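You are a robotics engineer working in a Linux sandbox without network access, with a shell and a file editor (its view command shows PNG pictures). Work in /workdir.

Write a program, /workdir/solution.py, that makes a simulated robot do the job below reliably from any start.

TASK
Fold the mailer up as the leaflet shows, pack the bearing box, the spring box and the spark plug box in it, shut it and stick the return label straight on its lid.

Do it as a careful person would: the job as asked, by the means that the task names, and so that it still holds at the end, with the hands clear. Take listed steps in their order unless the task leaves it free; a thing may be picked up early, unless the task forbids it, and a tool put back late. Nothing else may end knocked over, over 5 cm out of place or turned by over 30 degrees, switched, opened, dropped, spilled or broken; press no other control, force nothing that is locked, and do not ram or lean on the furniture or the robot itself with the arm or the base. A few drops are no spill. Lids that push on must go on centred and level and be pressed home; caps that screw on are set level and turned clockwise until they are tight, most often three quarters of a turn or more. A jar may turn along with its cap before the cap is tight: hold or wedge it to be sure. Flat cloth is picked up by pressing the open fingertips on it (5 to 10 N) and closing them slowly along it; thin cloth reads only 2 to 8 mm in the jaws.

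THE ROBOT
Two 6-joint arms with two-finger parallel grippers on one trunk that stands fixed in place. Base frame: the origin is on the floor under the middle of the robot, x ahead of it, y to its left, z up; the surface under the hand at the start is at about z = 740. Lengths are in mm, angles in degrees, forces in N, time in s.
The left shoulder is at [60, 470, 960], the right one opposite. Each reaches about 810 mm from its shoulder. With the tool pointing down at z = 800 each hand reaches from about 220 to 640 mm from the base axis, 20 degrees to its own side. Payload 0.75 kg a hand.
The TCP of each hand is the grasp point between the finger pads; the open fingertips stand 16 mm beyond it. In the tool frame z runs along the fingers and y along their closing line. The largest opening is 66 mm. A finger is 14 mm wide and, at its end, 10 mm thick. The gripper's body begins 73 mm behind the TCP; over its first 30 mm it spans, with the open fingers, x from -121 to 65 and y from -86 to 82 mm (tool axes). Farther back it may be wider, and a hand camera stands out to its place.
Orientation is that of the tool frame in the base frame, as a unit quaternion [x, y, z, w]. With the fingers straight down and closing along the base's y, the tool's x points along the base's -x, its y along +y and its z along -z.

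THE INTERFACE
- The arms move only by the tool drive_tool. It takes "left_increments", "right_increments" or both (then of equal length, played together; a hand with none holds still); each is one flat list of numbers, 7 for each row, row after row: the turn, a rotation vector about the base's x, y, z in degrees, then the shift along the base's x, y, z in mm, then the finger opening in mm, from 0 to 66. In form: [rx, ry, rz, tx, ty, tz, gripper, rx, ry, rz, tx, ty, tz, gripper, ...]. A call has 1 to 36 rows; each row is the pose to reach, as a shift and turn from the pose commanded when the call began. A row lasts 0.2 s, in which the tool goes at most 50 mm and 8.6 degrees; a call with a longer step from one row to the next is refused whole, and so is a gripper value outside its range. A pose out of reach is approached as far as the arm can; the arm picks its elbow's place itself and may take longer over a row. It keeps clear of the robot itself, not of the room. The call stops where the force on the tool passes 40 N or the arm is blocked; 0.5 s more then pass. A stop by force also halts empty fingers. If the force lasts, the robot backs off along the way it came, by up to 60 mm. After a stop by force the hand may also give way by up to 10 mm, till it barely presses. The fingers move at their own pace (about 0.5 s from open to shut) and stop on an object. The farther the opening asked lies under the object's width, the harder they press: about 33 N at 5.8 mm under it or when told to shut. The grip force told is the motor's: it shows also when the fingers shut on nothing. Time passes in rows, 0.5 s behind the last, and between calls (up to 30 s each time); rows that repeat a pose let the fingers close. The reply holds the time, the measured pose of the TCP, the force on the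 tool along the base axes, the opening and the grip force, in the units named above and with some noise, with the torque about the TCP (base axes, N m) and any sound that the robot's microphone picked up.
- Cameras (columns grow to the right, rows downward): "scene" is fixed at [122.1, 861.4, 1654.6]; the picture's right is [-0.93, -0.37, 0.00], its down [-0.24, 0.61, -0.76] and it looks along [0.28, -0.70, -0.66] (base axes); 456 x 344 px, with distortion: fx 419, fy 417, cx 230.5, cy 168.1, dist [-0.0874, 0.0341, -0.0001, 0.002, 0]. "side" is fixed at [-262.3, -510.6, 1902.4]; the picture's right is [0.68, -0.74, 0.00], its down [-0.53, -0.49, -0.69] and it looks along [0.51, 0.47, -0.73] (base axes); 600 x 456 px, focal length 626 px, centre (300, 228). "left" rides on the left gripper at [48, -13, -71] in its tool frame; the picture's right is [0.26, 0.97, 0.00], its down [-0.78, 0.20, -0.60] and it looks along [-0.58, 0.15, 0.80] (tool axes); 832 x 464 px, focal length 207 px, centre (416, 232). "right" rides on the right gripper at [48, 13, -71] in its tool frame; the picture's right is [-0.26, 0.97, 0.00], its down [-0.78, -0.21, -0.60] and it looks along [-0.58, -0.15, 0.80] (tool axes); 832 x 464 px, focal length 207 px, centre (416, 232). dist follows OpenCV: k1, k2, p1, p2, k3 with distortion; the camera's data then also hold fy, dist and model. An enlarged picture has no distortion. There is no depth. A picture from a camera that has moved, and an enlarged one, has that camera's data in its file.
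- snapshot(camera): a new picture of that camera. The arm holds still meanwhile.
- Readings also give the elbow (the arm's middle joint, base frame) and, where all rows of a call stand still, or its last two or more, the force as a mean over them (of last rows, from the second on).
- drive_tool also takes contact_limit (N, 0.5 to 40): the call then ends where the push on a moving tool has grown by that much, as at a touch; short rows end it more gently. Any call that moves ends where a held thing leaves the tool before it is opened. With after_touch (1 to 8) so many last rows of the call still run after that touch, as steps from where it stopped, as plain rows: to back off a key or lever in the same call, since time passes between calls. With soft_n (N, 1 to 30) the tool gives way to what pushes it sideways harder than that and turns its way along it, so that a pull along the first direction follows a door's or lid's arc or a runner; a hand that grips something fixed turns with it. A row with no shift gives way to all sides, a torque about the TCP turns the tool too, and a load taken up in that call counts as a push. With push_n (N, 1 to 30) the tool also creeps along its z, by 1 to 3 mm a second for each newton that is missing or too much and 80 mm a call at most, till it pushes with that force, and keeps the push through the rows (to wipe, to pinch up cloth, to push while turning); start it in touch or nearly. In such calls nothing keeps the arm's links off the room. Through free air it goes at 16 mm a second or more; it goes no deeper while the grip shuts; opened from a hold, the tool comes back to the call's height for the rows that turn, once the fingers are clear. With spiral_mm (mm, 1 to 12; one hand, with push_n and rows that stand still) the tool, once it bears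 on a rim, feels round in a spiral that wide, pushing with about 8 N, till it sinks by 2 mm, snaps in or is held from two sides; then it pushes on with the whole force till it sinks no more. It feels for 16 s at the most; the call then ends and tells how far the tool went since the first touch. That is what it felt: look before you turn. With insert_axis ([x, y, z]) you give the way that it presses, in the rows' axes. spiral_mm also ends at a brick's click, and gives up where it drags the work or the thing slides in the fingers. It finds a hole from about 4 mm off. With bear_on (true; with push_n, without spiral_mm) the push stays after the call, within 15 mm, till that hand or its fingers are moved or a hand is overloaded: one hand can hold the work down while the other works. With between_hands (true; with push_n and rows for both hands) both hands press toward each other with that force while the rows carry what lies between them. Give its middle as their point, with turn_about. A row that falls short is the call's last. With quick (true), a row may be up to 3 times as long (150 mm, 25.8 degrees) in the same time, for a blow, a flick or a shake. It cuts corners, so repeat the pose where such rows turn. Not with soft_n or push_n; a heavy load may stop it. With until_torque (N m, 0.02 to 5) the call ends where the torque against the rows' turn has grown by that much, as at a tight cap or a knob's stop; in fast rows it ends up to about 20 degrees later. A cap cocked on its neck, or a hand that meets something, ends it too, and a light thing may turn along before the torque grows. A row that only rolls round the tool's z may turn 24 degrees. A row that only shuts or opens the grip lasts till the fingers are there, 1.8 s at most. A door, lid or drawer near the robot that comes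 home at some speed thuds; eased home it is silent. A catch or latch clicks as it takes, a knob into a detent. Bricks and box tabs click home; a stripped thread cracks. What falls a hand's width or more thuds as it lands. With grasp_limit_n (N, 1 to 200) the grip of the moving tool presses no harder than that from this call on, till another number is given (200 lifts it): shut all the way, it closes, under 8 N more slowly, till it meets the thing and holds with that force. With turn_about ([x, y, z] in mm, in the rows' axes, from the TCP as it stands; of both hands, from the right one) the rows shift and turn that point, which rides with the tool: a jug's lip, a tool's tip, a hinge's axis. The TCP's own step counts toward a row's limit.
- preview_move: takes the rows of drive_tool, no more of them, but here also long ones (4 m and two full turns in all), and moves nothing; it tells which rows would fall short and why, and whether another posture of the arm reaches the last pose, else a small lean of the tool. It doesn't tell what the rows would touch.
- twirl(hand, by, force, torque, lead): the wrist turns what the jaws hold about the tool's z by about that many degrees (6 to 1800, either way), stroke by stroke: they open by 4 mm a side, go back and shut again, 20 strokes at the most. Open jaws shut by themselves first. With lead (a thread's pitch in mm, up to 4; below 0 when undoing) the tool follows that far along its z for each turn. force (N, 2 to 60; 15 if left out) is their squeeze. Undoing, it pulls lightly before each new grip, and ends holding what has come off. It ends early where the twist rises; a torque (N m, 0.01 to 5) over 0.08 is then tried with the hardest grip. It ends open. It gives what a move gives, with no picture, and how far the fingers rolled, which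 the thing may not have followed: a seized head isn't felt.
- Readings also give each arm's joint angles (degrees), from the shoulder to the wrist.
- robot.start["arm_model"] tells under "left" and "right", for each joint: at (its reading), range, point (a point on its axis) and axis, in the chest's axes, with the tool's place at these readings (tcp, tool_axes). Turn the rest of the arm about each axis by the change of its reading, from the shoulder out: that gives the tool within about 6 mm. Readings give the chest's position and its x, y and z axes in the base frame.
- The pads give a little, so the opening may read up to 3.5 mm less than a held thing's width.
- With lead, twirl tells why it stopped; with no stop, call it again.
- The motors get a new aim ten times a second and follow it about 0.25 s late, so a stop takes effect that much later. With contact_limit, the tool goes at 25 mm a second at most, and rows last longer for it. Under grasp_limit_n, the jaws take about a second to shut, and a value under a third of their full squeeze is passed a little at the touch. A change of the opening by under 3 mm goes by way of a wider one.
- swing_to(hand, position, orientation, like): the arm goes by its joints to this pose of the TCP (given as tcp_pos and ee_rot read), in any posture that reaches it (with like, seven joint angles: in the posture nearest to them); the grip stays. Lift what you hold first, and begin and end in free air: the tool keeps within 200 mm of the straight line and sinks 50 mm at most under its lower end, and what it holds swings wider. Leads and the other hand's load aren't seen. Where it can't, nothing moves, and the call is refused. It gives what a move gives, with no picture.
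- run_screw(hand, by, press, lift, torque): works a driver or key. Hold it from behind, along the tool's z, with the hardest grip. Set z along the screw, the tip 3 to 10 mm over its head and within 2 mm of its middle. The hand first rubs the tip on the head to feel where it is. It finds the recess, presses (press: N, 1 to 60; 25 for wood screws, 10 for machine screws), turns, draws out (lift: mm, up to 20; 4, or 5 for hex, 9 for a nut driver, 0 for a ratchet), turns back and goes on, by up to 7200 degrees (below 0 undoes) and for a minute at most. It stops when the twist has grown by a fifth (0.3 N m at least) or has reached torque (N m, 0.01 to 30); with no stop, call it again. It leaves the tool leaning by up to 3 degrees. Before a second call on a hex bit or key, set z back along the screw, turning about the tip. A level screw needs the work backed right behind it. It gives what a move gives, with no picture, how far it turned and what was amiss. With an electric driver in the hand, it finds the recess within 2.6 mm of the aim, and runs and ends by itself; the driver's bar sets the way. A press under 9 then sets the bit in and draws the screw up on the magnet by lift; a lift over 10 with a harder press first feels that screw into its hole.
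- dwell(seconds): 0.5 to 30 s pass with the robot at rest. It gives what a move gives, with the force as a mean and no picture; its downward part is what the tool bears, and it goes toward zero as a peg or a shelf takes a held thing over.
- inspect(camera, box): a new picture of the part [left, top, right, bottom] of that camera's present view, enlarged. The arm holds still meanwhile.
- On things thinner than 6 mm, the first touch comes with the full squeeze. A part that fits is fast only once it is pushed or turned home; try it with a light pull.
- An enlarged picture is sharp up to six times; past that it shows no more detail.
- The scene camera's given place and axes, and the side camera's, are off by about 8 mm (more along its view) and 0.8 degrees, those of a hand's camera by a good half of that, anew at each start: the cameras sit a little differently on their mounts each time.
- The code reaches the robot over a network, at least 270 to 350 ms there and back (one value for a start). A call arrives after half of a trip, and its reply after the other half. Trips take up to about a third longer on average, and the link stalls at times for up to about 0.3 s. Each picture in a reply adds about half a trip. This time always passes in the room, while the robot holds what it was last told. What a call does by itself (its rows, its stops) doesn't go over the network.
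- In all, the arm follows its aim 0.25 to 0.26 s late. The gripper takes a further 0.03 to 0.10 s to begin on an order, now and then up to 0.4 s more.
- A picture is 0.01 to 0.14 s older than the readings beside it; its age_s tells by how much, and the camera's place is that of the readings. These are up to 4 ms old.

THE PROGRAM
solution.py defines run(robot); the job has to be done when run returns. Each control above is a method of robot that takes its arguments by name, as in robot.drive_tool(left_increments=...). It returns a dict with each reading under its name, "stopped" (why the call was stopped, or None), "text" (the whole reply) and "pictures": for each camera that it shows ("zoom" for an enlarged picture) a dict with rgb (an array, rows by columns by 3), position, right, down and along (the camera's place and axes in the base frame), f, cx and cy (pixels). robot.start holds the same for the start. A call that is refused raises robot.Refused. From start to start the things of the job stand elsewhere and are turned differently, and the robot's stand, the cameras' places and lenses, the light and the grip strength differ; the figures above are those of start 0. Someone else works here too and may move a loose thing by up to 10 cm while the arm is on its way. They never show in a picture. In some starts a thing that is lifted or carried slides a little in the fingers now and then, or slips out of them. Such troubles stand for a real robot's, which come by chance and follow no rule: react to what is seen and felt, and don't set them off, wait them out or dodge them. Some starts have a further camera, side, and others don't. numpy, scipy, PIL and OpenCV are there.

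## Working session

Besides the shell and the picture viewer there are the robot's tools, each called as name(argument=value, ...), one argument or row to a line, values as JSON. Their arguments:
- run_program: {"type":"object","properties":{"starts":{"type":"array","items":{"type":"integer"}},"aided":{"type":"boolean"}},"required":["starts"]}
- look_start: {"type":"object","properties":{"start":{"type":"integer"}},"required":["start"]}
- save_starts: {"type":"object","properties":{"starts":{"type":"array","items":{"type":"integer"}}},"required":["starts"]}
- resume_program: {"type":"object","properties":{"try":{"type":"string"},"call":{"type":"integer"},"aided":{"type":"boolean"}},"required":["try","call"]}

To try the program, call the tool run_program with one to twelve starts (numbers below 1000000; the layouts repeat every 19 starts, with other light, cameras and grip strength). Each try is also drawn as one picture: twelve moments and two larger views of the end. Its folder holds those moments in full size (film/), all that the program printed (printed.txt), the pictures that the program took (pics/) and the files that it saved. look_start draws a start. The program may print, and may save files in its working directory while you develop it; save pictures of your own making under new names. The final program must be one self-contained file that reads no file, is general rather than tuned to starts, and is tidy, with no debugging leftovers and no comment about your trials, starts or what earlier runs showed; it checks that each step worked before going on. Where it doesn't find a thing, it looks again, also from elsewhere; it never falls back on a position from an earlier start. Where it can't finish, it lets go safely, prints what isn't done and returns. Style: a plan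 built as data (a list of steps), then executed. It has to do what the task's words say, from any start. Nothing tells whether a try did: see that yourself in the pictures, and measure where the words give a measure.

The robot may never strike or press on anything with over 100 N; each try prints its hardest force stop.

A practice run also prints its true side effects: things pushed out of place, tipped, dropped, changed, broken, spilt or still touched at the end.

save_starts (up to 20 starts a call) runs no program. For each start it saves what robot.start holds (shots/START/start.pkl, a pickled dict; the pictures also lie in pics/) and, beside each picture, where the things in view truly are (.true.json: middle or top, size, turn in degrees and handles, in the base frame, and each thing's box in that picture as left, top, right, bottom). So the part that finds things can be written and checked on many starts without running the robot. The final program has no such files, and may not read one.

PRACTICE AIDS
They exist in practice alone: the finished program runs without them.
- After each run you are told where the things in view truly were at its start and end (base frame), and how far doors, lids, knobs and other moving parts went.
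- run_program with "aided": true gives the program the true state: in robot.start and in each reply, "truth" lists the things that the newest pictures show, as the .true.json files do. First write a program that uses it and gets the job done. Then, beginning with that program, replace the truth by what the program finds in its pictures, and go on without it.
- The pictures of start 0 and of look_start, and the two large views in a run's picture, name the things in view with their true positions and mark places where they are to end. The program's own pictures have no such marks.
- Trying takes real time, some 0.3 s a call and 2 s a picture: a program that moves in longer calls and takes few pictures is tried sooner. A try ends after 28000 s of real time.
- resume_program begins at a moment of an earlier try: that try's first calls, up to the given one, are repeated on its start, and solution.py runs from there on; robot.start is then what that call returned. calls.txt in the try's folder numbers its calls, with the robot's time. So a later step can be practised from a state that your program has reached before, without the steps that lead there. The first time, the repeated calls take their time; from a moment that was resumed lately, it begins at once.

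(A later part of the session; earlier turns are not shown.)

```bash
cd /workdir && cat s/c_see.py s/c_watch.py
```

```text
# ---------------------------------------------------------------- seeing

PLATFORM = block((-150, 178), (-620, 620), (770, 835))
ARM_ERRORS = vec([1.5] * 6 + [0.45] * 3 + [3] * 3 + [0.5])


def ramp(x, low, high):
    """From -1 at low to 1 at high."""
    return np.clip((2 * x - low - high) / (high - low), -1, 1)


def polygon(uv):
    return (np.clip(uv, -2e4, 2e4) * 16).round().astype(np.int32)


class View:
    """A picture, its camera's true place as far as that is known, and how like each kind of thing its pixels are."""

    def __init__(self, picture):
        self.R = np.column_stack([picture['right'], picture['down'], picture['along']])
        self.position, self.f, self.centre = vec(picture['position']), picture['f'], vec(picture['cx'], picture['cy']) - 0.5
        rgb = picture['rgb'].astype(np.float32)
        grey = np.median(rgb[abs(rgb.sum(2) - 210) < 130], axis=0)
        rgb *= (grey.mean() / grey).astype(np.float32)
        self.card = np.sqrt(np.maximum(rgb[..., 0] - 0.7 * np.maximum(rgb[..., 2], 2 * rgb[..., 2] - 160), 0) + 10)
        red, green, blue = cv2.split(cv2.GaussianBlur(rgb, (0, 0), 0.7))
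        total = red + green + blue + 20
        warm, leafy = (red - blue) / total, (2 * green - red - blue) / total
        self.like = {'mailer': np.minimum(ramp(warm, 0.04, 0.1), ramp(leafy, 0.11, 0.07)),
                     'bearing box': ramp(warm, -0.07, -0.14),
                     'spring box': np.minimum(ramp(leafy, 0.05, 0.11), ramp(warm, 0.1, 0.06)),
                     'spark plug box': np.minimum(ramp(leafy, 0.055, 0.1), ramp(warm, 0.06, 0.11)),
                     'paper': np.minimum(ramp(total / grey.sum(), 1.7, 2.2), ramp(abs(warm), 0.09, 0.05))}
        self.clear, self.swell = np.ones(total.shape, np.uint8), 0.0

    def moved(self, change):
        """The same picture from a camera that is turned and shifted a little."""
        view = copy.copy(self)
        view.R, view.position = turn(change[:3]) @ self.R, self.position + change[3:]
        return view

    def depth(self, points):
        return (points - self.position) @ self.R[:, 2]

    def project(self, points):
        local = (points - self.position) @ self.R
        return local[..., :2] / np.maximum(local[..., 2:], 1) * self.f + self.centre

    def outline(self, corners):
        """The outline in the picture of a convex body, as far as it lies before the camera."""
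        depth = self.depth(corners) - 5
        ahead, behind, a, b = corners[depth > 0], corners[depth <= 0], depth[depth > 0], depth[depth <= 0]
        cut = ahead[:, None] + (behind - ahead[:, None]) * (a[:, None] / (a[:, None] - b))[..., None]
        return cv2.convexHull(polygon(self.project(np.vstack([ahead, cut.reshape(-1, 3)])))) if len(ahead) else None

    def hide(self, bodies):
        """Leave out what lies behind these convex bodies."""
        for outline in map(self.outline, bodies):
            if outline is not None:
                cv2.fillConvexPoly(self.clear, outline, 0, shift=4)
        self.clear = cv2.erode(self.clear, np.ones((9, 9), np.uint8))
        self.like = {thing: like * self.clear for thing, like in self.like.items()}

    def sample(self, image, uv):
        return cv2.remap(image, uv.astype(np.float32), None, cv2.INTER_LINEAR)


def plan_view(views, thing, z, corner, cells, cell):
    """How like the thing each spot of the level z looks, from -1 to 1; columns run along x and rows along y."""
    x, y = np.meshgrid(*(c + np.arange(n) * cell for c, n in zip(corner, cells)))
    pixels = [view.project(np.dstack([x, y, x * 0 + z])) for view in views]
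    seen = sum(view.sample(view.like[thing], uv) for view, uv in zip(views, pixels))
    return (seen / (0.2 + sum(view.sample(view.clear, uv) for view, uv in zip(views, pixels)))).astype(np.float32)


def search(views, thing, z, inside, outside, region, yaws, cell=4):
    """Where on the level z a flat shape fits best, and how well (up to 1).

    The thing is to be seen within the outlines `inside`, and not in the rest of those `outside`.
    """
    size = int(np.linalg.norm(np.vstack(outside)[:, :2], axis=1).max() / cell) + 2
    (x0, x1), (y0, y1) = region
    plan = plan_view(views, thing, z, vec(x0, y0) - size * cell, vec(x1 - x0, y1 - y0) // cell + 2 * size + 1, cell)
    best = None, -1
    for yaw in yaws:
        shape = np.zeros((2 * size + 1,) * 2, np.float32)
        for value, outlines in ((-1, outside), (1, inside)):
            for outline in outlines:
                cv2.fillPoly(shape, [polygon((outline @ turn(Z * yaw).T)[:, :2] / cell + size)], value, shift=4)
        shape /= np.where(shape > 0, (shape > 0).sum(), (shape < 0).sum()) * 2
        _, score, _, (column, row) = cv2.minMaxLoc(cv2.matchTemplate(plan, shape, cv2.TM_CCORR))
        if score > best[1]:
            best = Frame(x0 + column * cell, y0 + row * cell, yaw), score
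    return best


def measure(views, thing, body, place):
    """Fit the outline of a convex body that lies near this place; also tells the share of its outline that is seen."""
    for reach in (12, 8, 5, 4):
        edges, steps = [], np.linspace(-reach, reach, 25)
        for view in views:
            ring = ConvexHull(view.project(place.out(body))).vertices
            points = np.vstack([np.linspace(a, b, 13)[1:-1] for a, b in zip(body[ring], body[np.roll(ring, -1)])])
            uv = view.project(place.out(points))
            ahead = np.repeat(uv[1::11] - uv[::11], 11, 0)
            normal = ahead[:, ::-1] * (1, -1) / np.linalg.norm(ahead, axis=1, keepdims=True)
            seen = view.sample(view.like[thing], uv[:, None] + normal[:, None] * steps[:, None])
            found = (seen[:, :6].mean(1) > 0.3) & (seen[:, -3:].mean(1) < -0.3)
            edges.append((points, uv + normal * seen.mean(1)[:, None] * reach, normal, found))

        def errors(x):
            return np.concatenate([(((view.project(place.moved(*x[:3]).out(points)) - uv) * normal).sum(1) + x[3]) * found
                                   for view, (points, uv, normal, found) in zip(views, edges)] + [x * (0.02, 0.02, 0.02, 0.3)])
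        fit = least_squares(errors, np.zeros(4), loss='cauchy', f_scale=reach / 6)
        place = place.moved(*fit.x[:3])
    return place, np.mean((abs(fit.fun[:-4]) < 2) & np.concatenate([e[-1] for e in edges]))


def rectangle(length, width):
    return np.array([(x * length / 2, y * width / 2, 0) for x, y in ((-1, -1), (1, -1), (1, 1), (-1, 1))])


def grown(outline, margin):
    """A convex outline round this one, about `margin` away."""
    points = (outline[:, None] + np.array([polar(a) for a in range(0, 360, 30)]) * margin).reshape(-1, 3)
    return points[ConvexHull(points[:, :2]).vertices]


def make_rim():
    """Samples along all panels' edges: their panel, place, outward direction, and the hinge that they lie on, or 0."""
    rim = []
    for i, (*_, outline) in enumerate(PANELS.values()):
        for a, b in zip(outline, np.roll(outline, -1, 0)):
            out, n = unit(np.cross(b - a, Z)), int(np.linalg.norm(b - a) / 6)
            for p in (a + (b - a) * (k + 0.5) / n for k in range(n)):
                beyond = panel_at(p[:2] + out[:2] * 1.5)
                rim.append((i, p, out, max(i, beyond) if beyond >= 0 else 0))
    return [np.array(column) for column in zip(*rim)]


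def panel_at(xy):
    column, row = np.moveaxis(np.clip(xy + 300.5, 0, 599).astype(int), -1, 0)
    return BLANK[row, column]


OUTLINES = [outline for *_, outline in PANELS.values()]
BLANK = np.full((600, 600), -1, np.int16)
for number, panel_outline in enumerate(OUTLINES):
    cv2.fillPoly(BLANK, [polygon(panel_outline[:, :2] + 300)], number, shift=4)
RIM_PANEL, RIM_POINT, RIM_OUT, RIM_HINGE = make_rim()


class Shape:
    """The mailer at a place, with its hinges at these angles."""

    def __init__(self, place, angles):
        placed = fold_up(angles).values()
        self.place, self.angles = place, angles
        self.R, self.shift = place.R @ np.array([R for R, _ in placed]), place.out([t for _, t in placed])

    def points(self, panels, flat):
        return np.einsum('nij,nj->ni', self.R[panels], flat) + self.shift[panels]

    def eyes(self, view):
        """The camera's place in each panel's flat frame."""
        return np.einsum('ki,kij->kj', view.position - self.shift, self.R)

    def cast(self, view, points):
        """How far beyond each point the line of sight to it first meets the mailer."""
        eyes, rays = self.eyes(view)[:, None], (points - view.position) @ self.R
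        part = (CARD / 2 - eyes[..., 2]) / (rays[..., 2] + 1e-9)
        met = panel_at(eyes[..., :2] + rays[..., :2] * part[..., None]) == np.arange(len(PANELS))[:, None]
        return (np.where(met & (part > 0), part, np.inf).min(0) - 1) * np.linalg.norm(rays[0], axis=1)

    def rim(self, view):
        """The edges in sight: panel, flat place, pixel, outward direction there, length, and whether card lies beyond."""
        sight = self.eyes(view)[RIM_PANEL] - RIM_POINT
        inside, bent = sight[:, 2] > 0, np.array([self.angles.get(name, 0) > 25 for name in PANELS])
        cut_shows = ((sight * RIM_OUT).sum(1) > 0) & ((self.R[RIM_PANEL, 2] * RIM_OUT).sum(1) > 0.4) & (RIM_HINGE == 0)
        flat = RIM_POINT + np.outer((inside ^ cut_shows) - 0.5, Z * CARD)
        points = self.points(RIM_PANEL, flat)
        uv = view.project(points)
        seen = ((RIM_HINGE == 0) | (bent[RIM_HINGE] & ~inside)) & (view.sample(view.clear, uv[None])[0] > 0)
        seen[seen] = self.cast(view, self.points(RIM_PANEL, RIM_POINT + RIM_OUT)[seen]) > -2.5
        panels, flat, uv, out = RIM_PANEL[seen], flat[seen], uv[seen], RIM_OUT[seen]
        ahead = view.project(self.points(panels, flat + np.cross(Z, out))) - uv
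        length = np.linalg.norm(ahead, axis=1) + 1e-9
        normal = ahead[:, ::-1] * (-1, 1) * ((inside[seen] * 2 - 1) / length)[:, None]
        depth = view.depth(points[seen])[:, None]
        beyond = view.position + np.column_stack([(uv + normal * 4 - view.centre) / view.f, np.ones(len(uv))]) * depth @ view.R.T
        return panels, flat, uv, normal, length, np.isfinite(self.cast(view, beyond))


def contrast(view, uv, normal, on_card, reach):
    """How strongly the picture shows an edge at each step along these normals."""
    steps = np.linspace(-reach, reach, 25)
    image = view.card if reach < 8 else cv2.blur(view.card, (int(reach / 8) * 2 + 1,) * 2)
    at, across = uv[:, None] + normal[:, None] * steps[:, None], normal[:, None] * max(0.9, reach / 10)
    drop = view.sample(image, at - across) - view.sample(image, at + across)
    return steps, np.where(on_card[:, None], abs(drop), drop) * view.sample(view.clear, at)


def find_edges(view, shape, reach):
    """For edges of the shape: panel, flat place, where the picture shows them, their normal there, and a weight."""
    panels, flat, uv, normal, length, on_card = shape.rim(view)
    if not len(uv):
        return panels, flat, uv, normal, length
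    steps, drop = contrast(view, uv, normal, on_card, reach)
    k = (drop * np.exp(-0.7 * (steps / reach) ** 2))[:, 1:-1].argmax(1) + 1
    a, b, c = (drop[np.arange(len(k)), k + i] for i in (-1, 0, 1))
    offset = steps[k] + np.clip((a - c) / np.minimum(a - 2 * b + c, -1e-6), -1, 1) * reach / 24
    weight = np.clip(b / 1.5 - 0.2, 0, 1) * np.minimum(length, 1) * np.where(on_card, 0.4, 1)
    return panels, flat, uv + normal * offset[:, None], normal, weight


def align(model, sigma, reaches):
    """Fit a model's numbers, zero with these deviations, to the edges. The model gives a shape and views for them.

    Returns the numbers, how uncertain they remain, and for each view the share of edges that it shows in their places.
    """
    x = np.zeros(len(sigma))
    for reach in reaches:
        shape, views = model(x)
        edges = [find_edges(view, shape, reach) for view in views]

        def errors(x):
            shape, views = model(x)
            return np.concatenate([((view.project(shape.points(panels, flat)) - uv) * normal).sum(1) + view.swell
                                   for view, (panels, flat, uv, normal, _) in zip(views, edges)])
        error, weight, scale = errors(x), np.concatenate([e[-1] for e in edges]), max(0.5, reach / 4)
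        slope = np.column_stack([(errors(x + d) - error) / 0.01 for d in np.eye(len(x)) * 0.01])
        step = x * 0
        for _ in range(5):
            weighted = slope.T * (weight / 6 / (scale ** 2 + (error + slope @ step) ** 2))
            spread = np.linalg.inv(weighted @ slope + np.diag(sigma ** -2.0))
            step = -spread @ (weighted @ error + x / sigma ** 2)
        x = x + step
    hits = np.split((abs(errors(x)) < 1) & (weight > 0), np.cumsum([len(e[-1]) for e in edges])[:-1])
    return x, np.sqrt(np.diag(spread)), np.array([(h.sum() + 5) / (len(h) + 10) for h in hits])


def cover(views, shape):
    """How much card the pictures show within the shape's outline, less what else they show there."""
    total = 0
    for view in views:
        mask = np.zeros_like(view.clear)
        for outline, R, shift in zip(OUTLINES, shape.R, shape.shift):
            cv2.fillPoly(mask, [polygon(view.project(outline @ R.T + shift))], 1, shift=4)
        total += cv2.mean(view.like['mailer'], mask)[0] * cv2.countNonZero(mask)
    return total


def likeness(views, shape):
    """The cover, and what the pictures show of the shape's edges."""
    total = cover(views, shape)
    for view in views:
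        _, _, uv, normal, length, on_card = shape.rim(view)
        if len(uv):
            steps, drop = contrast(view, uv, normal, on_card, 2.5)
            crowd = np.maximum(np.exp(-cdist(uv, uv, 'sqeuclidean') / 18) @ length / 1.25, 1)
            total += 30 * (np.clip((drop * (1 - (steps / 4) ** 2)).max(1) / 1.2, 0, 1) - 0.5) @ (length / crowd)
    return total


def shove(views, shape, strides):
    """Move the shape over the table till it covers the card in the pictures."""
    best = cover(views, shape)
    for stride in strides:
        for _ in range(12):
            tries = [Shape(shape.place.moved(*step), shape.angles) for step in np.vstack([np.eye(3), -np.eye(3)]) * stride * (1, 1, 0.4)]
            covers = [cover(views, other) for other in tries]
            if max(covers) <= best:
                break
            shape, best = tries[np.argmax(covers)], max(covers)
    return shape


def swivel(views, shape, hinge):
    """Turn one hinge to the angle that the pictures bear out best."""
    now = shape.angles[hinge]
    return max((Shape(shape.place, {**shape.angles, hinge: a}) for a in (now, *np.arange(-20 * ('ear' in hinge), 126, 4.0))),
               key=lambda other: likeness(views, other) - 2 * abs(other.angles[hinge] - now))


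def refine(views, shape, hinges, reaches):
    """Fit place and angles to the edges; also tells the share of the edges that are seen in their places."""
    def model(x):
        angles = dict(zip(shape.angles, list(shape.angles.values()) + x[3:len(PANELS) + 2]))
        return Shape(shape.place.moved(*x[:3]), angles), list(map(View.moved, views, x[len(PANELS) + 2:].reshape(-1, 6)))
    play = [8 if hinge in hinges else 3 if abs(a) > 3 else 0.3 for hinge, a in shape.angles.items()]
    x, _, hits = align(model, np.r_[8, 8, 3, play, ([0.12] * 3 + [0.6] * 3) * len(views)], reaches)
    return model(x)[0], hits.mean()


def follow(views, shape, bends, doubtful):
    """The mailer as it is now, from how it was and how it may have been bent. Doubtful hinges may be at any angle."""
    fits = []
    for guess in ({}, bends)[:1 + bool(bends)]:
        fit = refine(views, shove(views, Shape(shape.place, {**shape.angles, **guess}), (20, 6)), bends, (10, 7, 5, 3))[0]
        for hinge in doubtful:
            fit = swivel(views, fit, hinge)
        fits.append(refine(views, fit, bends, (5, 3, 2, 2)))
    return max(fits, key=lambda fit: likeness(views, fit[0]))


class Shot(View):
    """A hand camera's picture, with the robot's own parts left out."""

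    def __init__(self, motion, hand):
        super().__init__(motion.robot.snapshot(camera=hand)['pictures'][hand])
        self.hand, self.q = hand, motion.arms[hand].read(motion.reply)
        p, R = forward(hand, self.q)
        self.mount = R.T @ self.R, (self.position - p) @ R
        self.hide(motion.bodies(hand)[:2] + motion.bodies(OTHER[hand]) + [PLATFORM])

    def corrected(self, errors):
        """The picture's true place, given the errors of the joints (6) and of the camera's mount (6), and its blur."""
        view, (p, R) = copy.copy(self), forward(self.hand, self.q + np.radians(errors[:6]))
        view.R, view.position = R @ turn(errors[6:9]) @ self.mount[0], p + R @ (self.mount[1] + errors[9:12])
        view.swell = errors[12]
        return view


def calibrate(shots):
    """From many pictures of the flat blank: its place, and the errors of both arms and their cameras."""
    rough, score = search(shots, 'mailer', TABLE, OUTLINES, [grown(outline, 30) for outline in OUTLINES],
                          ((180, 600), (-280, 250)), range(0, 360, 5), 8)

    def model(x):
        errors = dict(zip(HANDS, x[3:].reshape(2, -1)))
        return Shape(rough.moved(*x[:3]), {}), [shot.corrected(errors[shot.hand]) for shot in shots]
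    x, _, hits = align(model, np.r_[30, 30, 8, ARM_ERRORS, ARM_ERRORS], (40, 28, 20, 14, 10, 7, 5, 3, 2, 2))
    if score < 0.3 or np.median(hits) < 0.7:
        raise Failed('the flat mailer is not to be seen')
    return rough.moved(*x[:3]), dict(zip(HANDS, x[3:].reshape(2, -1)))


# ---------------------------------------------------------------- keeping track of things

BOXES = {'bearing box': (54, 54, 19), 'spring box': (75, 46, 18), 'spark plug box': (88, 24, 22)}
LABEL, FEEDER_TOP = rectangle(70, 80), 75.0
FEEDER = [block((-61, 61), (-19, 103), (-FEEDER_TOP, 0)), block((-35, 35), (-41, 0), (-FEEDER_TOP, 0))]
LEAFLET = np.vstack([block((-215, 215), (-3, 195), [0]), block((-215, 215), [132], [268])])
FAR_EYES = [(340, 260, 360, -90), (500, 300, 260, -40), (420, 290, 280, 165), (510, 270, 260, 70)]
NEAR_EYES = [(265, 30, 290, -95), (250, 30, 285, 136), (290, 135, 320, 20), (260, 75, 305, -40)]


def box_body(name):
    length, width, height = BOXES[name]
    return block((-length / 2, length / 2), (-width / 2, width / 2), (0, height))


def gaze(hand, x, y, height, roll, target=(375, 0)):
    """Put the camera here and point it at a spot on the table; y counts toward the hand's own side."""
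    out = -SIDE[hand]
    eye = vec(x, out * y, TABLE + height)
    R = aim(eye - (target[0], out * target[1], TABLE), polar(out * roll)) @ turn(Y * 14)
    return Key(eye - R @ vec(48, -out * 13, -87), R, 66, swing=True)


class Watching:
    """What is known of the things on the table, and how it is brought up to date.

    Poses on the mailer are in its frame: x to its right, y toward the lid, z up from the table.
    """

    def __init__(self, motion):
        self.m, self.errors = motion, None
        self.mailer = self.label = self.leaflet = None
        self.angles, self.boxes, self.views = dict.fromkeys(list(PANELS)[1:], 0.0), {}, []
        self.held, self.fresh = None, False

    def go(self, frame=None, carrying=False, **keys):
        self.fresh = False
        self.m.go(frame or self.mailer, keys, carrying)

    def where(self, hand):
        p, R = self.m.arms[hand].tips()
        return self.mailer.into(p), self.mailer.R.T @ R

    def shoot(self, *hands):
        self.m.wait(0.5)
        shots = [Shot(self.m, hand) for hand in hands]
        return [shot.corrected(self.errors[shot.hand]) for shot in shots] if self.errors else shots

    def shoot_from(self, **eyes):
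        self.go(WORLD, **{hand: [gaze(hand, *eye)] for hand, eye in eyes.items()})
        return self.shoot(*eyes)

    def overview(self):
        eye = 400, 330, 420, 180, (480, 250)
        return self.shoot_from(left=eye, right=eye)

    def survey(self):
        """Look at the flat blank from all round, which also shows the errors of the arms' readings; find the rest."""
        self.errors = None
        shots = self.overview()
        for left, right in [*zip(FAR_EYES, NEAR_EYES), *zip(NEAR_EYES[::-1], FAR_EYES[::-1]), (FAR_EYES[0],) * 2]:
            shots += self.shoot_from(left=left, right=right)
        self.mailer, self.errors = calibrate(shots)
        for hand, arm in self.m.arms.items():
            arm.offset = np.radians(self.errors[hand][:6])
            self.m.settle(hand)
        views = [shot.corrected(self.errors[shot.hand]) for shot in shots]
        self.leaflet, score = search(views, 'paper', TABLE, [rectangle(420, 16) + Y * 8], [rectangle(480, 40) - Y * 4],
                                     ((520, 900), (-250, 350)), range(-112, -67, 2))
        if score < 0.4:
            raise Failed('the leaflet is not to be seen')
        self.find_label(views)
        for name in BOXES:
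            self.find_box(name, views)

    def find_label(self, views):
        place, score = search(views, 'paper', TABLE + FEEDER_TOP, [LABEL], [grown(LABEL, 20)],
                              ((230, 760), (-600, -150)), range(-156, -22, 4))
        if score < 0.35:
            raise Failed('the label is not to be seen')
        self.label = measure(views, 'paper', LABEL, place.moved(z=FEEDER_TOP))[0]

    def find_box(self, name, views):
        length, width, height = BOXES[name]
        outline = rectangle(length, width)
        place, score = search(views, name, TABLE + height * 0.8, [outline], [grown(outline, 20)],
                              ((170, 850), (-450, 700)), range(0, 180, 6))
        if score < 0.3:
            raise Failed(f'the {name} is not to be seen')
        self.boxes[name], seen = measure(views, name, box_body(name), place)
        return seen

    def room(self, hand, p, R, opening=0, others=()):
        """How far a hand with its fingertips at p is from the limits of its joints and from what stands about."""
        reach = leeway(inverse(hand, p - R[:, 2] * TIP, R))
        about = [self.leaflet.out(LEAFLET), *map(self.label.out, FEEDER), PLATFORM + (10, 0, 10), *others]
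        return reach if reach < 0 else min(reach, distance(p + gripper_points(opening) @ R.T, about))

    def parked(self, hand, aslant=False):
        """Clear of the mailer, with the camera on it from the side or from a front corner."""
        s, square = SIDE[hand], turn(Z * (-90 - self.mailer.yaw))
        p, tilt, camera = ((195, -130, 275), (23, -25), -40) if aslant else ((215, -55, 245), (24, -8), 11)
        return Key(square @ (vec(p) * (s, 1, 1)), square @ aim(lean(*tilt) * (s, 1, 1), polar(camera) * (s, 1, 1)), 66, swing=True)

    def free_hands(self):
        return [hand for hand in HANDS if not self.held or self.held[0] != hand]

    def look(self, bends=None, doubtful=()):
        """Park the free hands and see where the mailer is and how it is folded; see `follow`."""
        hands, self.views = self.free_hands(), []
        for aslant in (False, True):
            self.go(**{hand: [self.parked(hand, aslant)] for hand in hands})
            self.views += self.shoot(*hands)
            if (aslant or not bends) and self.track(bends or {}, doubtful):
                self.fresh = True
                return
        raise Failed('the mailer is not clearly seen')

    def track(self, bends, doubtful):
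        shape, seen = follow(self.views, Shape(self.mailer, self.angles), bends, doubtful)
        if seen > 0.55:
            self.mailer, self.angles = shape.place, shape.angles
        return seen > 0.55
```

```bash
cd /workdir && cat s/d_fold.py
```

```text
# ---------------------------------------------------------------- folding

PRESS = 26.0
FLAP_ROOM = block((-265, 265), (-62, 74), [20])
EAR_ROOM = np.vstack([block((-288, 288), (-60, 105), [20]), block((-264, 264), (-135, 150), [20])])
DRAG_SPOTS = [(name.format(hand), (s * x, y), bonus) for hand, s in SIDE.items() for name, x, y, bonus in (
    ('{} inner', 203, 0, 25), ('{} inner', 200, 38, 0), ('{} outer', 135, 30, 0), ('{} wing', 118, 183, 0),
    ('{} front ear', 126, -84, 0), ('front', 45, -88, 0), ('tuck', 45, 258, 0))]


def along(a, points):
    """Linear interpolation in a table of {angle: value}."""
    return vec([np.interp(a, list(points), column) for column in np.array([vec(v) for v in points.values()]).T])


class Flap:
    """A flap on a level hinge, as the flank of the shut fingers lifts it by its edge.

    panel: where the edge is; hinge: a point on the hinge; way: where the flap points when flat;
    reach: from there to the edge; stiff: the force that bends it; tilt: {angle: the hand's lean};
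    camera: the side that the camera is on.
    """

    def __init__(self, panel, hinge, way, reach, stiff, tilt, camera):
        self.panel, self.hinge, self.way, self.reach = panel, vec(*hinge, CARD / 2), way, reach
        self.stiff, self.tilt, self.camera = stiff, tilt, camera

    def angle(self, angles):
        """How far round the hinge the edge has come."""
        R, t = fold_up(angles)[self.panel]
        edge = R @ (self.hinge + self.way * self.reach) + t - self.hinge
        return np.degrees(np.arctan2(edge[2], edge @ self.way))

    def key(self, a, depth=0, gap=0, rise=0, squeeze=0, bend=0, down=0, rows=2, swing=False):
        """The edge lies `depth` up the flank; once the flap leans over, the fingertip bears on its face."""
        out, round_ = self.way * cosd(a) + Z * sind(a), Z * cosd(a) - self.way * sind(a)
        R = aim(lean(*along(a, self.tilt)), self.camera)
        flank = -np.sign(R[:, 1] @ self.way)
        over = (R[:, 1] * flank * FLANK - R[:, 2]) @ round_ < 0
        r, depth = (self.reach - depth, 0) if over else (self.reach, depth)
        return Key(self.hinge + out * r - round_ * CARD / 2 + self.way * gap + Z * rise, R, 0,
                   (round_ * bend - out * squeeze) * self.stiff - Z * down, rows,
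                   (0, flank * (FINGER + FLANK * depth), -depth), swing)


LID_FLAP = Flap('left wing', (-113, 56.5), Y, 158, 1.8, {0: (-4, -8), 25: (-13, 0), 50: (-20, 12), 80: (-26, 14)}, -X + Y * 0.3)
FRONT_FLAP = Flap('front', (88, -56.5), -Y, 63, 4.5, {0: (0, 10), 34: (3, 8), 60: (9, 5), 100: (18, -5)}, X)
FRONT_WALL = Flap('front', (45, -56.5), -Y, 63, 4.5,
                  {45: (-10, 3), 75: (-15, 0), 100: (-15, -11), 125: (-15, -24), 151: (-20, -32)}, -X)
SIDE_FLAP = {hand: Flap(f'{hand} inner', (s * 169.7, -2), s * X, 63.3, 2.5, {0: (-s * 9, 0), 52: (-s * 7, 0)}, Y)
             for hand, s in SIDE.items()}


class Holding(Watching):
    """One hand keeps the mailer in place while the other works. A hold is (hand, the way to hold, its details)."""

    def press(self, hand, spot, tilt, camera):
        """Press the blank to the table at this spot."""
        body, p = lean(*tilt), vec(*spot, CARD + 1.5)
        R = aim(body, camera)
        return [Key((SIDE[hand] * 190, -25, 110), R, 0, swing=True), Key(p + body * 80 + Z * 8), Key(p + Z * 8),
                Key(p, rows=2), Key(p, push=-Z * PRESS, rows=3)]

    def clamp(self, hand, x=42, tilt=36):
        """Take the front wall in the jaws and press the tray to the table with it."""
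        s = SIDE[hand]
        body = lean(s * tilt, 0)
        p, R = vec(s * x, -56.5, 45), aim(body, -s * X)
        return [Key((s * 190, -100, 150), R, 44, swing=True), Key(p + body * 70 - Y * 44), Key(p + body * 50 - Y * 4),
                Key(p - Y * 4), Key(p, grip=0, rows=5), Key(rows=2), Key(push=-Z * 15, rows=3)]

    def steady(self, hand):
        """Press on top of a side wall, clear of the lid and its wing."""
        s = SIDE[hand]
        p, R = vec(s * 103, 0, 67.5), aim(lean(s * 38, 0), -s * X)
        return [Key(p + (s * 90, -20, 80), R, 0, swing=True), Key(p + (s * 8, 0, 25)), Key(p + Z * 3, rows=3),
                Key(p, push=(-s * 4, 0, -24), rows=4)]

    def let_go(self):
        if not self.held:
            return
        (hand, how, *_), self.held = self.held, None
        s, (p, R) = SIDE[hand], self.where(hand)
        if how == 'clamp':
            keys = [Key(rows=3), Key(grip=24, rows=3), Key(p - R[:, 2] * 50, rows=4), Key(p - R[:, 2] * 70 - Y * 44),
                    Key((s * 190, -100, 150))]
        else:
            keys = [Key(rows=2), Key(p + Z * 12, rows=2), Key(p + Z * 12 - R[:, 2] * 80), Key((s * 190, -25, 140))]
        self.go(**{hand: keys})

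    def secure(self, hold):
        """Have the mailer held this way or not at all, and know where it is."""
        if hold != self.held:
            self.let_go()
        if not self.fresh:
            self.look()
        if hold != self.held:
            (hand, how, *details), before = hold, self.mailer
            self.held = hold
            self.go(**{hand: getattr(self, how)(hand, *details)})
            self.look()
            if np.linalg.norm(self.mailer.origin - before.origin) > 10 or abs(wrap(self.mailer.yaw - before.yaw)) > 6:
                raise Failed('the mailer has moved')
            if how == 'clamp' and self.m.opening(hand) > 8:
                raise Failed('the front wall is not between the jaws')

    def both(self, hand, keys, inward=0):
        """Play these keys while the holding hand takes up their sideways push."""
        press = Z * self.m.arms[OTHER[hand]].push[2] + inward
        self.go(**{hand: keys, OTHER[hand]: [Key(push=press - k.push * (0.8, 0.8, 0), rows=k.rows) for k in keys]})


class Sliding(Holding):
    """Moving the blank over the table."""

    def station(self, stage):
        """Where the mailer is to lie at a stage of the work: within reach, and clear of the leaflet and the feeder."""
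        x, y, yaw = (355, 50, -69) if stage in ('back', 'front') else (370, 20, -92)
        while stage == 'back' and x > 280 and self.leaflet.into(Frame(x, y, yaw).out(PANELS['tuck'][3]))[:, 1].max() > -18:
            x -= 5
        needed, feeder = filled([EAR_ROOM if stage == 'ears' else FLAP_ROOM]), [self.label.out(part) for part in FEEDER]
        while y < 130 and distance(Frame(x, y, yaw).out(needed), feeder) < 8:
            y += 5
        return Frame(x, y, yaw)

    def glide(self, goal, part, steps):
        """The blank's places on this part of the way to the goal, as it turns about its middle."""
        a, b, spin = self.mailer.moved(y=50), goal.moved(y=50), wrap(goal.yaw - self.mailer.yaw)
        return [Frame(*(a.origin + (b.origin - a.origin) * t)[:2], a.yaw + spin * t).moved(y=-50)
                for t in np.linspace(0, part, steps)]

    def drag_spot(self, hand, places):
        """The path of the flat spot farthest to this hand's side that it can follow along these places, and its axes."""
        placed, out = fold_up(self.angles), -SIDE[hand]
        paths = [(np.array([place.out((*spot, CARD + 3.5)) for place in places]), bonus) for name, spot, bonus in DRAG_SPOTS
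                 if (placed[name][0] @ (*spot, 0) + placed[name][1])[2] < 4]
        slabs = [np.vstack([outline - Z * CARD / 2, outline + Z * CARD / 2]) @ R.T + t for outline, (R, t) in zip(OUTLINES, placed.values())]
        standing = [slab for slab in slabs if slab[:, 2].max() > 12]
        for path, _ in sorted(paths, key=lambda option: -min(out * option[0][:, 1]) - option[1])[:6]:
            marks = [(path[i] + Z * z, places[i]) for i, z in ((0, 90), (0, 0), (len(path) // 2, 0), (-1, 0), (-1, 90))]
            for tilt, camera in (((0, 25), -X), ((0, 25), X), ((-22, 0), -out * Y), ((-18, 0), out * Y),
                                 ((14, 20), -X), ((-6, 3), -X)):
                R = aim(lean(tilt[0], out * tilt[1]), camera)
                if (all(self.room(hand, p, R, 0, map(place.out, standing)) > 6 for p, place in marks)
                        and self.m.can(hand, WORLD, [Key(marks[0][0], R, swing=True), *(Key(p) for p, _ in marks)])):
                    return path, R
        return None

    def drag(self, goal):
        """Slide the blank under two fingertips, as far toward the goal as they can take it in one go."""
        spin, shift = abs(wrap(goal.yaw - self.mailer.yaw)), np.linalg.norm(goal.origin - self.mailer.origin)
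        for part in min(1.15, 60 / (spin + 1)) * 0.8 ** np.arange(10):
            places = self.glide(goal, part, int(part * np.hypot(shift / 4.5, spin / 1.3)) + 3)
            left, right = (self.drag_spot(hand, places) for hand in HANDS)
            if left and right and min(left[0][:, 1] - right[0][:, 1]) > 215:
                break
        else:
            raise Failed('no two spots of the blank are in reach')
        keys = {}
        for hand, (path, R) in zip(HANDS, (left, right)):
            pulls = [Key(b, push=unit(b - a + 1e-6) * 7.5 - Z * 14, rows=1) for a, b in zip(path, path[1:])]
            keys[hand] = [Key(path[0] + Z * 90, R, 0, swing=True), Key(path[0] + Z * 10, rows=4), Key(path[0], rows=2),
                          Key(path[0], push=-Z * 14, rows=3), *pulls, Key(push=pulls[-1].push, rows=2), Key(rows=3),
                          Key(path[-1] + Z * 90)]
        self.go(WORLD, **keys)
        self.mailer = self.glide(goal, part * 0.85, 2)[-1]

    def slide(self, stage):
        goal = self.station(stage)
        for _ in range(12):
            miss = goal.origin - self.mailer.origin
            if abs(miss[0]) < 8 and abs(miss[1]) < 10 and abs(wrap(goal.yaw - self.mailer.yaw)) < 3.5:
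                return
            self.drag(goal)
            self.look()
        raise Failed('the blank does not slide into place')


class Folding(Sliding):
    """Making a tray of the blank."""

    def nick(self, hand, flap, squeeze, angle):
        """Slide the fingertip along the table up to the edge and lift it by friction, so that it stays a little up."""
        self.go(**{hand: [flap.key(0, gap=8, rise=90, rows=None, swing=True), flap.key(0, gap=8, rise=8, rows=None),
                          flap.key(0, gap=6, rise=2), flap.key(0, gap=5, down=3)]})
        self.both(hand, [flap.key(0, squeeze=squeeze / 2, down=3, rows=3), flap.key(0, squeeze=squeeze, down=2, rows=2),
                         flap.key(0, squeeze=squeeze)]
                  + [flap.key(a, squeeze=squeeze, bend=min(a / 14, 1)) for a in angle * vec(0.08, 0.18, 0.32, 0.5, 0.75, 1)]
                  + [flap.key(angle * 0.7, squeeze=squeeze * 0.7, bend=0.6), flap.key(angle * 0.45, squeeze=0.5),
                     flap.key(angle * 0.45, gap=12), flap.key(angle * 0.45, gap=15, rise=50, rows=3)])

    def reach_behind(self, hand, flap, depth):
        """Bring the fingertip down behind the raised edge; tells the flap's angle."""
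        rest = flap.angle(self.angles)
        self.go(**{hand: [flap.key(rest, depth, gap=14, rise=60, rows=None, swing=True), flap.key(rest, depth, gap=12, rows=None)]})
        return rest

    def ease(self, hand, flap, start, end, depth):
        """Let the flap come back to rest against the finger, and leave it."""
        self.both(hand, [flap.key(a, depth, rows=1) for a in np.linspace(start, end, int((start - end) / 9) + 2)[1:]]
                  + [flap.key(end, depth, gap=12), flap.key(end, depth, gap=15, rise=depth + 35)])

    def lift(self, hand, flap, angle, depth, squeeze, seconds):
        """Bend a nicked flap on to this angle and keep it there a while."""
        depth = min(depth, flap.reach * sind(flap.angle(self.angles)) - 1.5)
        start = self.reach_behind(hand, flap, depth)
        self.both(hand, [flap.key(start, depth, squeeze=squeeze / 2, rows=3)]
                  + [flap.key(a, depth, squeeze=squeeze * np.interp(a, (35, 75), (1, 0)), bend=min((a - start) / 25, 1))
                     for a in np.linspace(start, angle, int((angle - start) / 11) + 2)[1:]])
        self.m.wait(seconds)
        self.ease(hand, flap, angle, angle * 0.42, depth)

    def bear(self, panel, angles, spot, R, gap=0, force=2, rows=2, beside=()):
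        """The shut fingers bear on the outer face of a panel, or of those beside it, with their tips at this spot."""
        placed = fold_up(angles)
        Rf, tf = placed[panel]
        p, normal = Rf @ vec(*spot, 0) + tf, Rf[:, 2]
        off = stand_off(p, R, np.vstack([FACES[name] @ placed[name][0].T + placed[name][1] for name in (panel, *beside)]), -normal)
        return Key(p - normal * (off + gap), R, 0, normal * (0 if gap else force), rows)

    def set_back_wall(self):
        """Bend the back wall far over, so that it springs back to upright."""
        def key(a, bend=1, **how):
            x, y, bent, force, *tilt = along(a, {90: (-114, 198, 8, 2, -32, 22), 105: (-104, 176, 7, 2.5, -40, 24),
                                                 120: (-88, 148, 5, 3, -44, 26), 134: (-72, 112, 0, 5, -38, 24),
                                                 140: (-70, 109, 0, 5.5, -34, 20), 144: (-70, 109, 0, 10, -33, 19)})
            return self.bear('back', {'back': a, 'lid': bent * bend}, (x, y), aim(lean(*tilt), LID_FLAP.camera),
                             force=force, beside=['lid', 'left wing'], **how)
        rest = min(self.reach_behind('left', LID_FLAP, 13), 80)
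        self.both('left', [LID_FLAP.key(a, 13, squeeze=np.interp(a, (35, 75), (1, 0)), bend=(a - rest) / (85 - rest))
                           for a in np.linspace(rest, 85, 7)] + [key(a) for a in (92, 100, 107, 114, 120, 125, 130, 134, 140, 144)])
        self.m.wait(15)
        end = key(82, 0, gap=12)
        self.go(left=[key(a, 0, gap=1, rows=1) for a in np.linspace(142, 88, 11)] + [end, Key(end.p + (-90, 0, 30))])

    def set_front_wall(self):
        rest = self.reach_behind('left', FRONT_WALL, 10)
        self.both('left', [FRONT_WALL.key(a, 10, bend=np.interp(a, (rest, 100, 140, 151), (0.1, 1, 1, 1.7)),
                                          squeeze=np.interp(a, (40, 80), (0.5, 0))) for a in np.linspace(rest, 151, 12)])
        self.m.wait(15)
        self.ease('left', FRONT_WALL, 151, 80, 10)

    def push_over(self, hand, key, start, angle):
        """Push a small flap from its angle far over, keep it there and let it come back to square."""
        out, first, last = X * SIDE[hand], key(start, gap=10), key(80, gap=12)
        self.go(**{hand: [Key(first.p + out * 50 + Z * 80, first.R, 0, swing=True), Key(first.p + out * 8 + Z * 22), first]
                   + [key(a) for a in np.linspace(start, angle, 12)]})
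        self.m.wait(15)
        self.go(**{hand: [key(a, gap=2, rows=1) for a in np.linspace(angle, 85, 8)] + [last, Key(last.p + out * 25 + Z * 22), Key(last.p + out * 60 + Z * 70)]})

    def fold_ear(self, hand, wall):
        s, w, ear = SIDE[hand], 1 if wall == 'back' else -1, f'{hand} {wall} ear'
        poses = {'front': {0: (-1, 47, 50), 80: (-12, 48, 3), 155: (0, 43, 21)},
                 'back': {0: (0, 42, -60), 80: (-20, 42, 6), 155: (-21, 37, -3)}}[wall]

        def key(a, **how):
            return self.bear(ear, {**self.angles, ear: a}, (s * (138 - w * 4), w * 74), slant(*along(a, poses), s), **how)
        self.push_over(hand, key, self.angles[ear], 155)

    def nudge_back_wall(self, hand):
        """Folding the ears has pushed the back wall out: stand it up again."""
        s = SIDE[hand]

        def key(a, **how):
            return self.bear(f'{hand} wing', {'back': a, 'lid': 3}, (s * 122, 178), slant(9, 20, 5, s), force=1, **how)
        start, end = key(min(66, self.angles['back'] - 4), gap=8), key(82, gap=8, rows=4)
        self.go(**{hand: [Key(start.p + (s * 90, 0, 30), start.R, 0, swing=True), start] + [key(a) for a in (72, 80, 88, 93, 93)]
                   + [end, Key(end.p + (s * 90, 0, 30))]})

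    def side_key(self, hand, outer, top, inner, reach, tilt, grip=0, force=0, squeeze=0, gap=0, rows=2):
        """The inner finger bears on the inner wall, its tip `reach` from that wall's hinge."""
        s, total = SIDE[hand], outer + top + inner
        Rf, tf = fold_up({f'{hand} outer': outer, f'{hand} top': top, f'{hand} inner': inner})[f'{hand} inner']
        R = turn(Y * s * tilt) @ aim(lean(0, -12), Y)
        depth = 60 - reach if total + tilt < 105 else 0
        flank = (FINGER + FLANK * depth) * np.interp(total + tilt, (170, 190), (1, 0))
        p = Rf @ vec(s * (173.1 + reach + depth), -4, 0) + tf + X * s * gap
        return Key(p, R, grip, Rf[:, 2] * force - Rf[:, 0] * s * squeeze, rows,
                   (0, -s * np.sign(R[0, 1]) * (grip / 2 + flank), -depth))

    def side_path(self, hand, table):
        return [self.side_key(hand, *row) for (a, _), (b, n) in zip(table, table[1:])
                for row in np.linspace(a, b, n + 1)[1:]]

    def roll_side(self, hand):
        """Raise the side flap by its edge, roll it over the ears and pinch it till its tabs lock."""
        s, (outer, top, inner) = SIDE[hand], (self.angles[f'{hand} {name}'] for name in ('outer', 'top', 'inner'))
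        start = self.side_key(hand, outer, top, inner, 50, 4, gap=12, rows=None)
        self.go(**{hand: [Key(start.p + Z * 80, start.R, 0, at=start.at, swing=True), start]})
        path = [((outer, top, inner, 50, 4, 0, 0, 0), 0), ((outer, top, inner, 50, 4, 0, 0, 6), 2), ((0, 18, 26, 50, 6, 0, 2, 5), 4),
                ((12, 20, 26, 50, 10, 0, 2, 3), 3), ((45, 22, 24, 49, 16, 0, 2, 1), 4), ((86, 26, 24, 36, 18, 56, 3, 0), 6),
                ((91, 50, 26, 38, 18, 56, 4, 0), 3), ((91, 80, 28, 42, 12, 56, 3.5, 0), 3), ((90, 90, 48, 45, 4, 44, 3.5, 0), 3),
                ((90, 88, 70, 45, -2, 30, 4, 0), 3)]
        self.both(hand, self.side_path(hand, path[:6]))
        self.go(**{hand: self.side_path(hand, path[5:])})

        def key(tilt, grip, rows=3):
            return Key((s * 100, -5, 36), turn(Y * s * tilt) @ aim(lean(0, -12), Y), grip, rows=rows, at=(0, 0, -14))
        self.go(**{hand: [key(2, 15), key(5, 0), key(5, 0, 1), key(-9, 0, 5), key(-9, 0, 2), key(-3, 9), key(0, 13), key(0, 30)]})
        self.seat_side(hand)

    def seat_side(self, hand):
        """Press on the fold till the tabs are home."""
        s = SIDE[hand]
        p, R = vec(s * 99, -6, 67.5), aim(lean(0, -12), Y)
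        self.go(**{hand: [Key(p + (s, 0, 22), R), Key(p + Z * 15, grip=0, rows=4), Key(p + Z * 3, rows=3), Key(p, push=-Z * 28, rows=6),
                          Key(push=-Z * 28, rows=6), Key(p + Z * 2, rows=3), Key(p + (s * 20, 0, 50))]})
```

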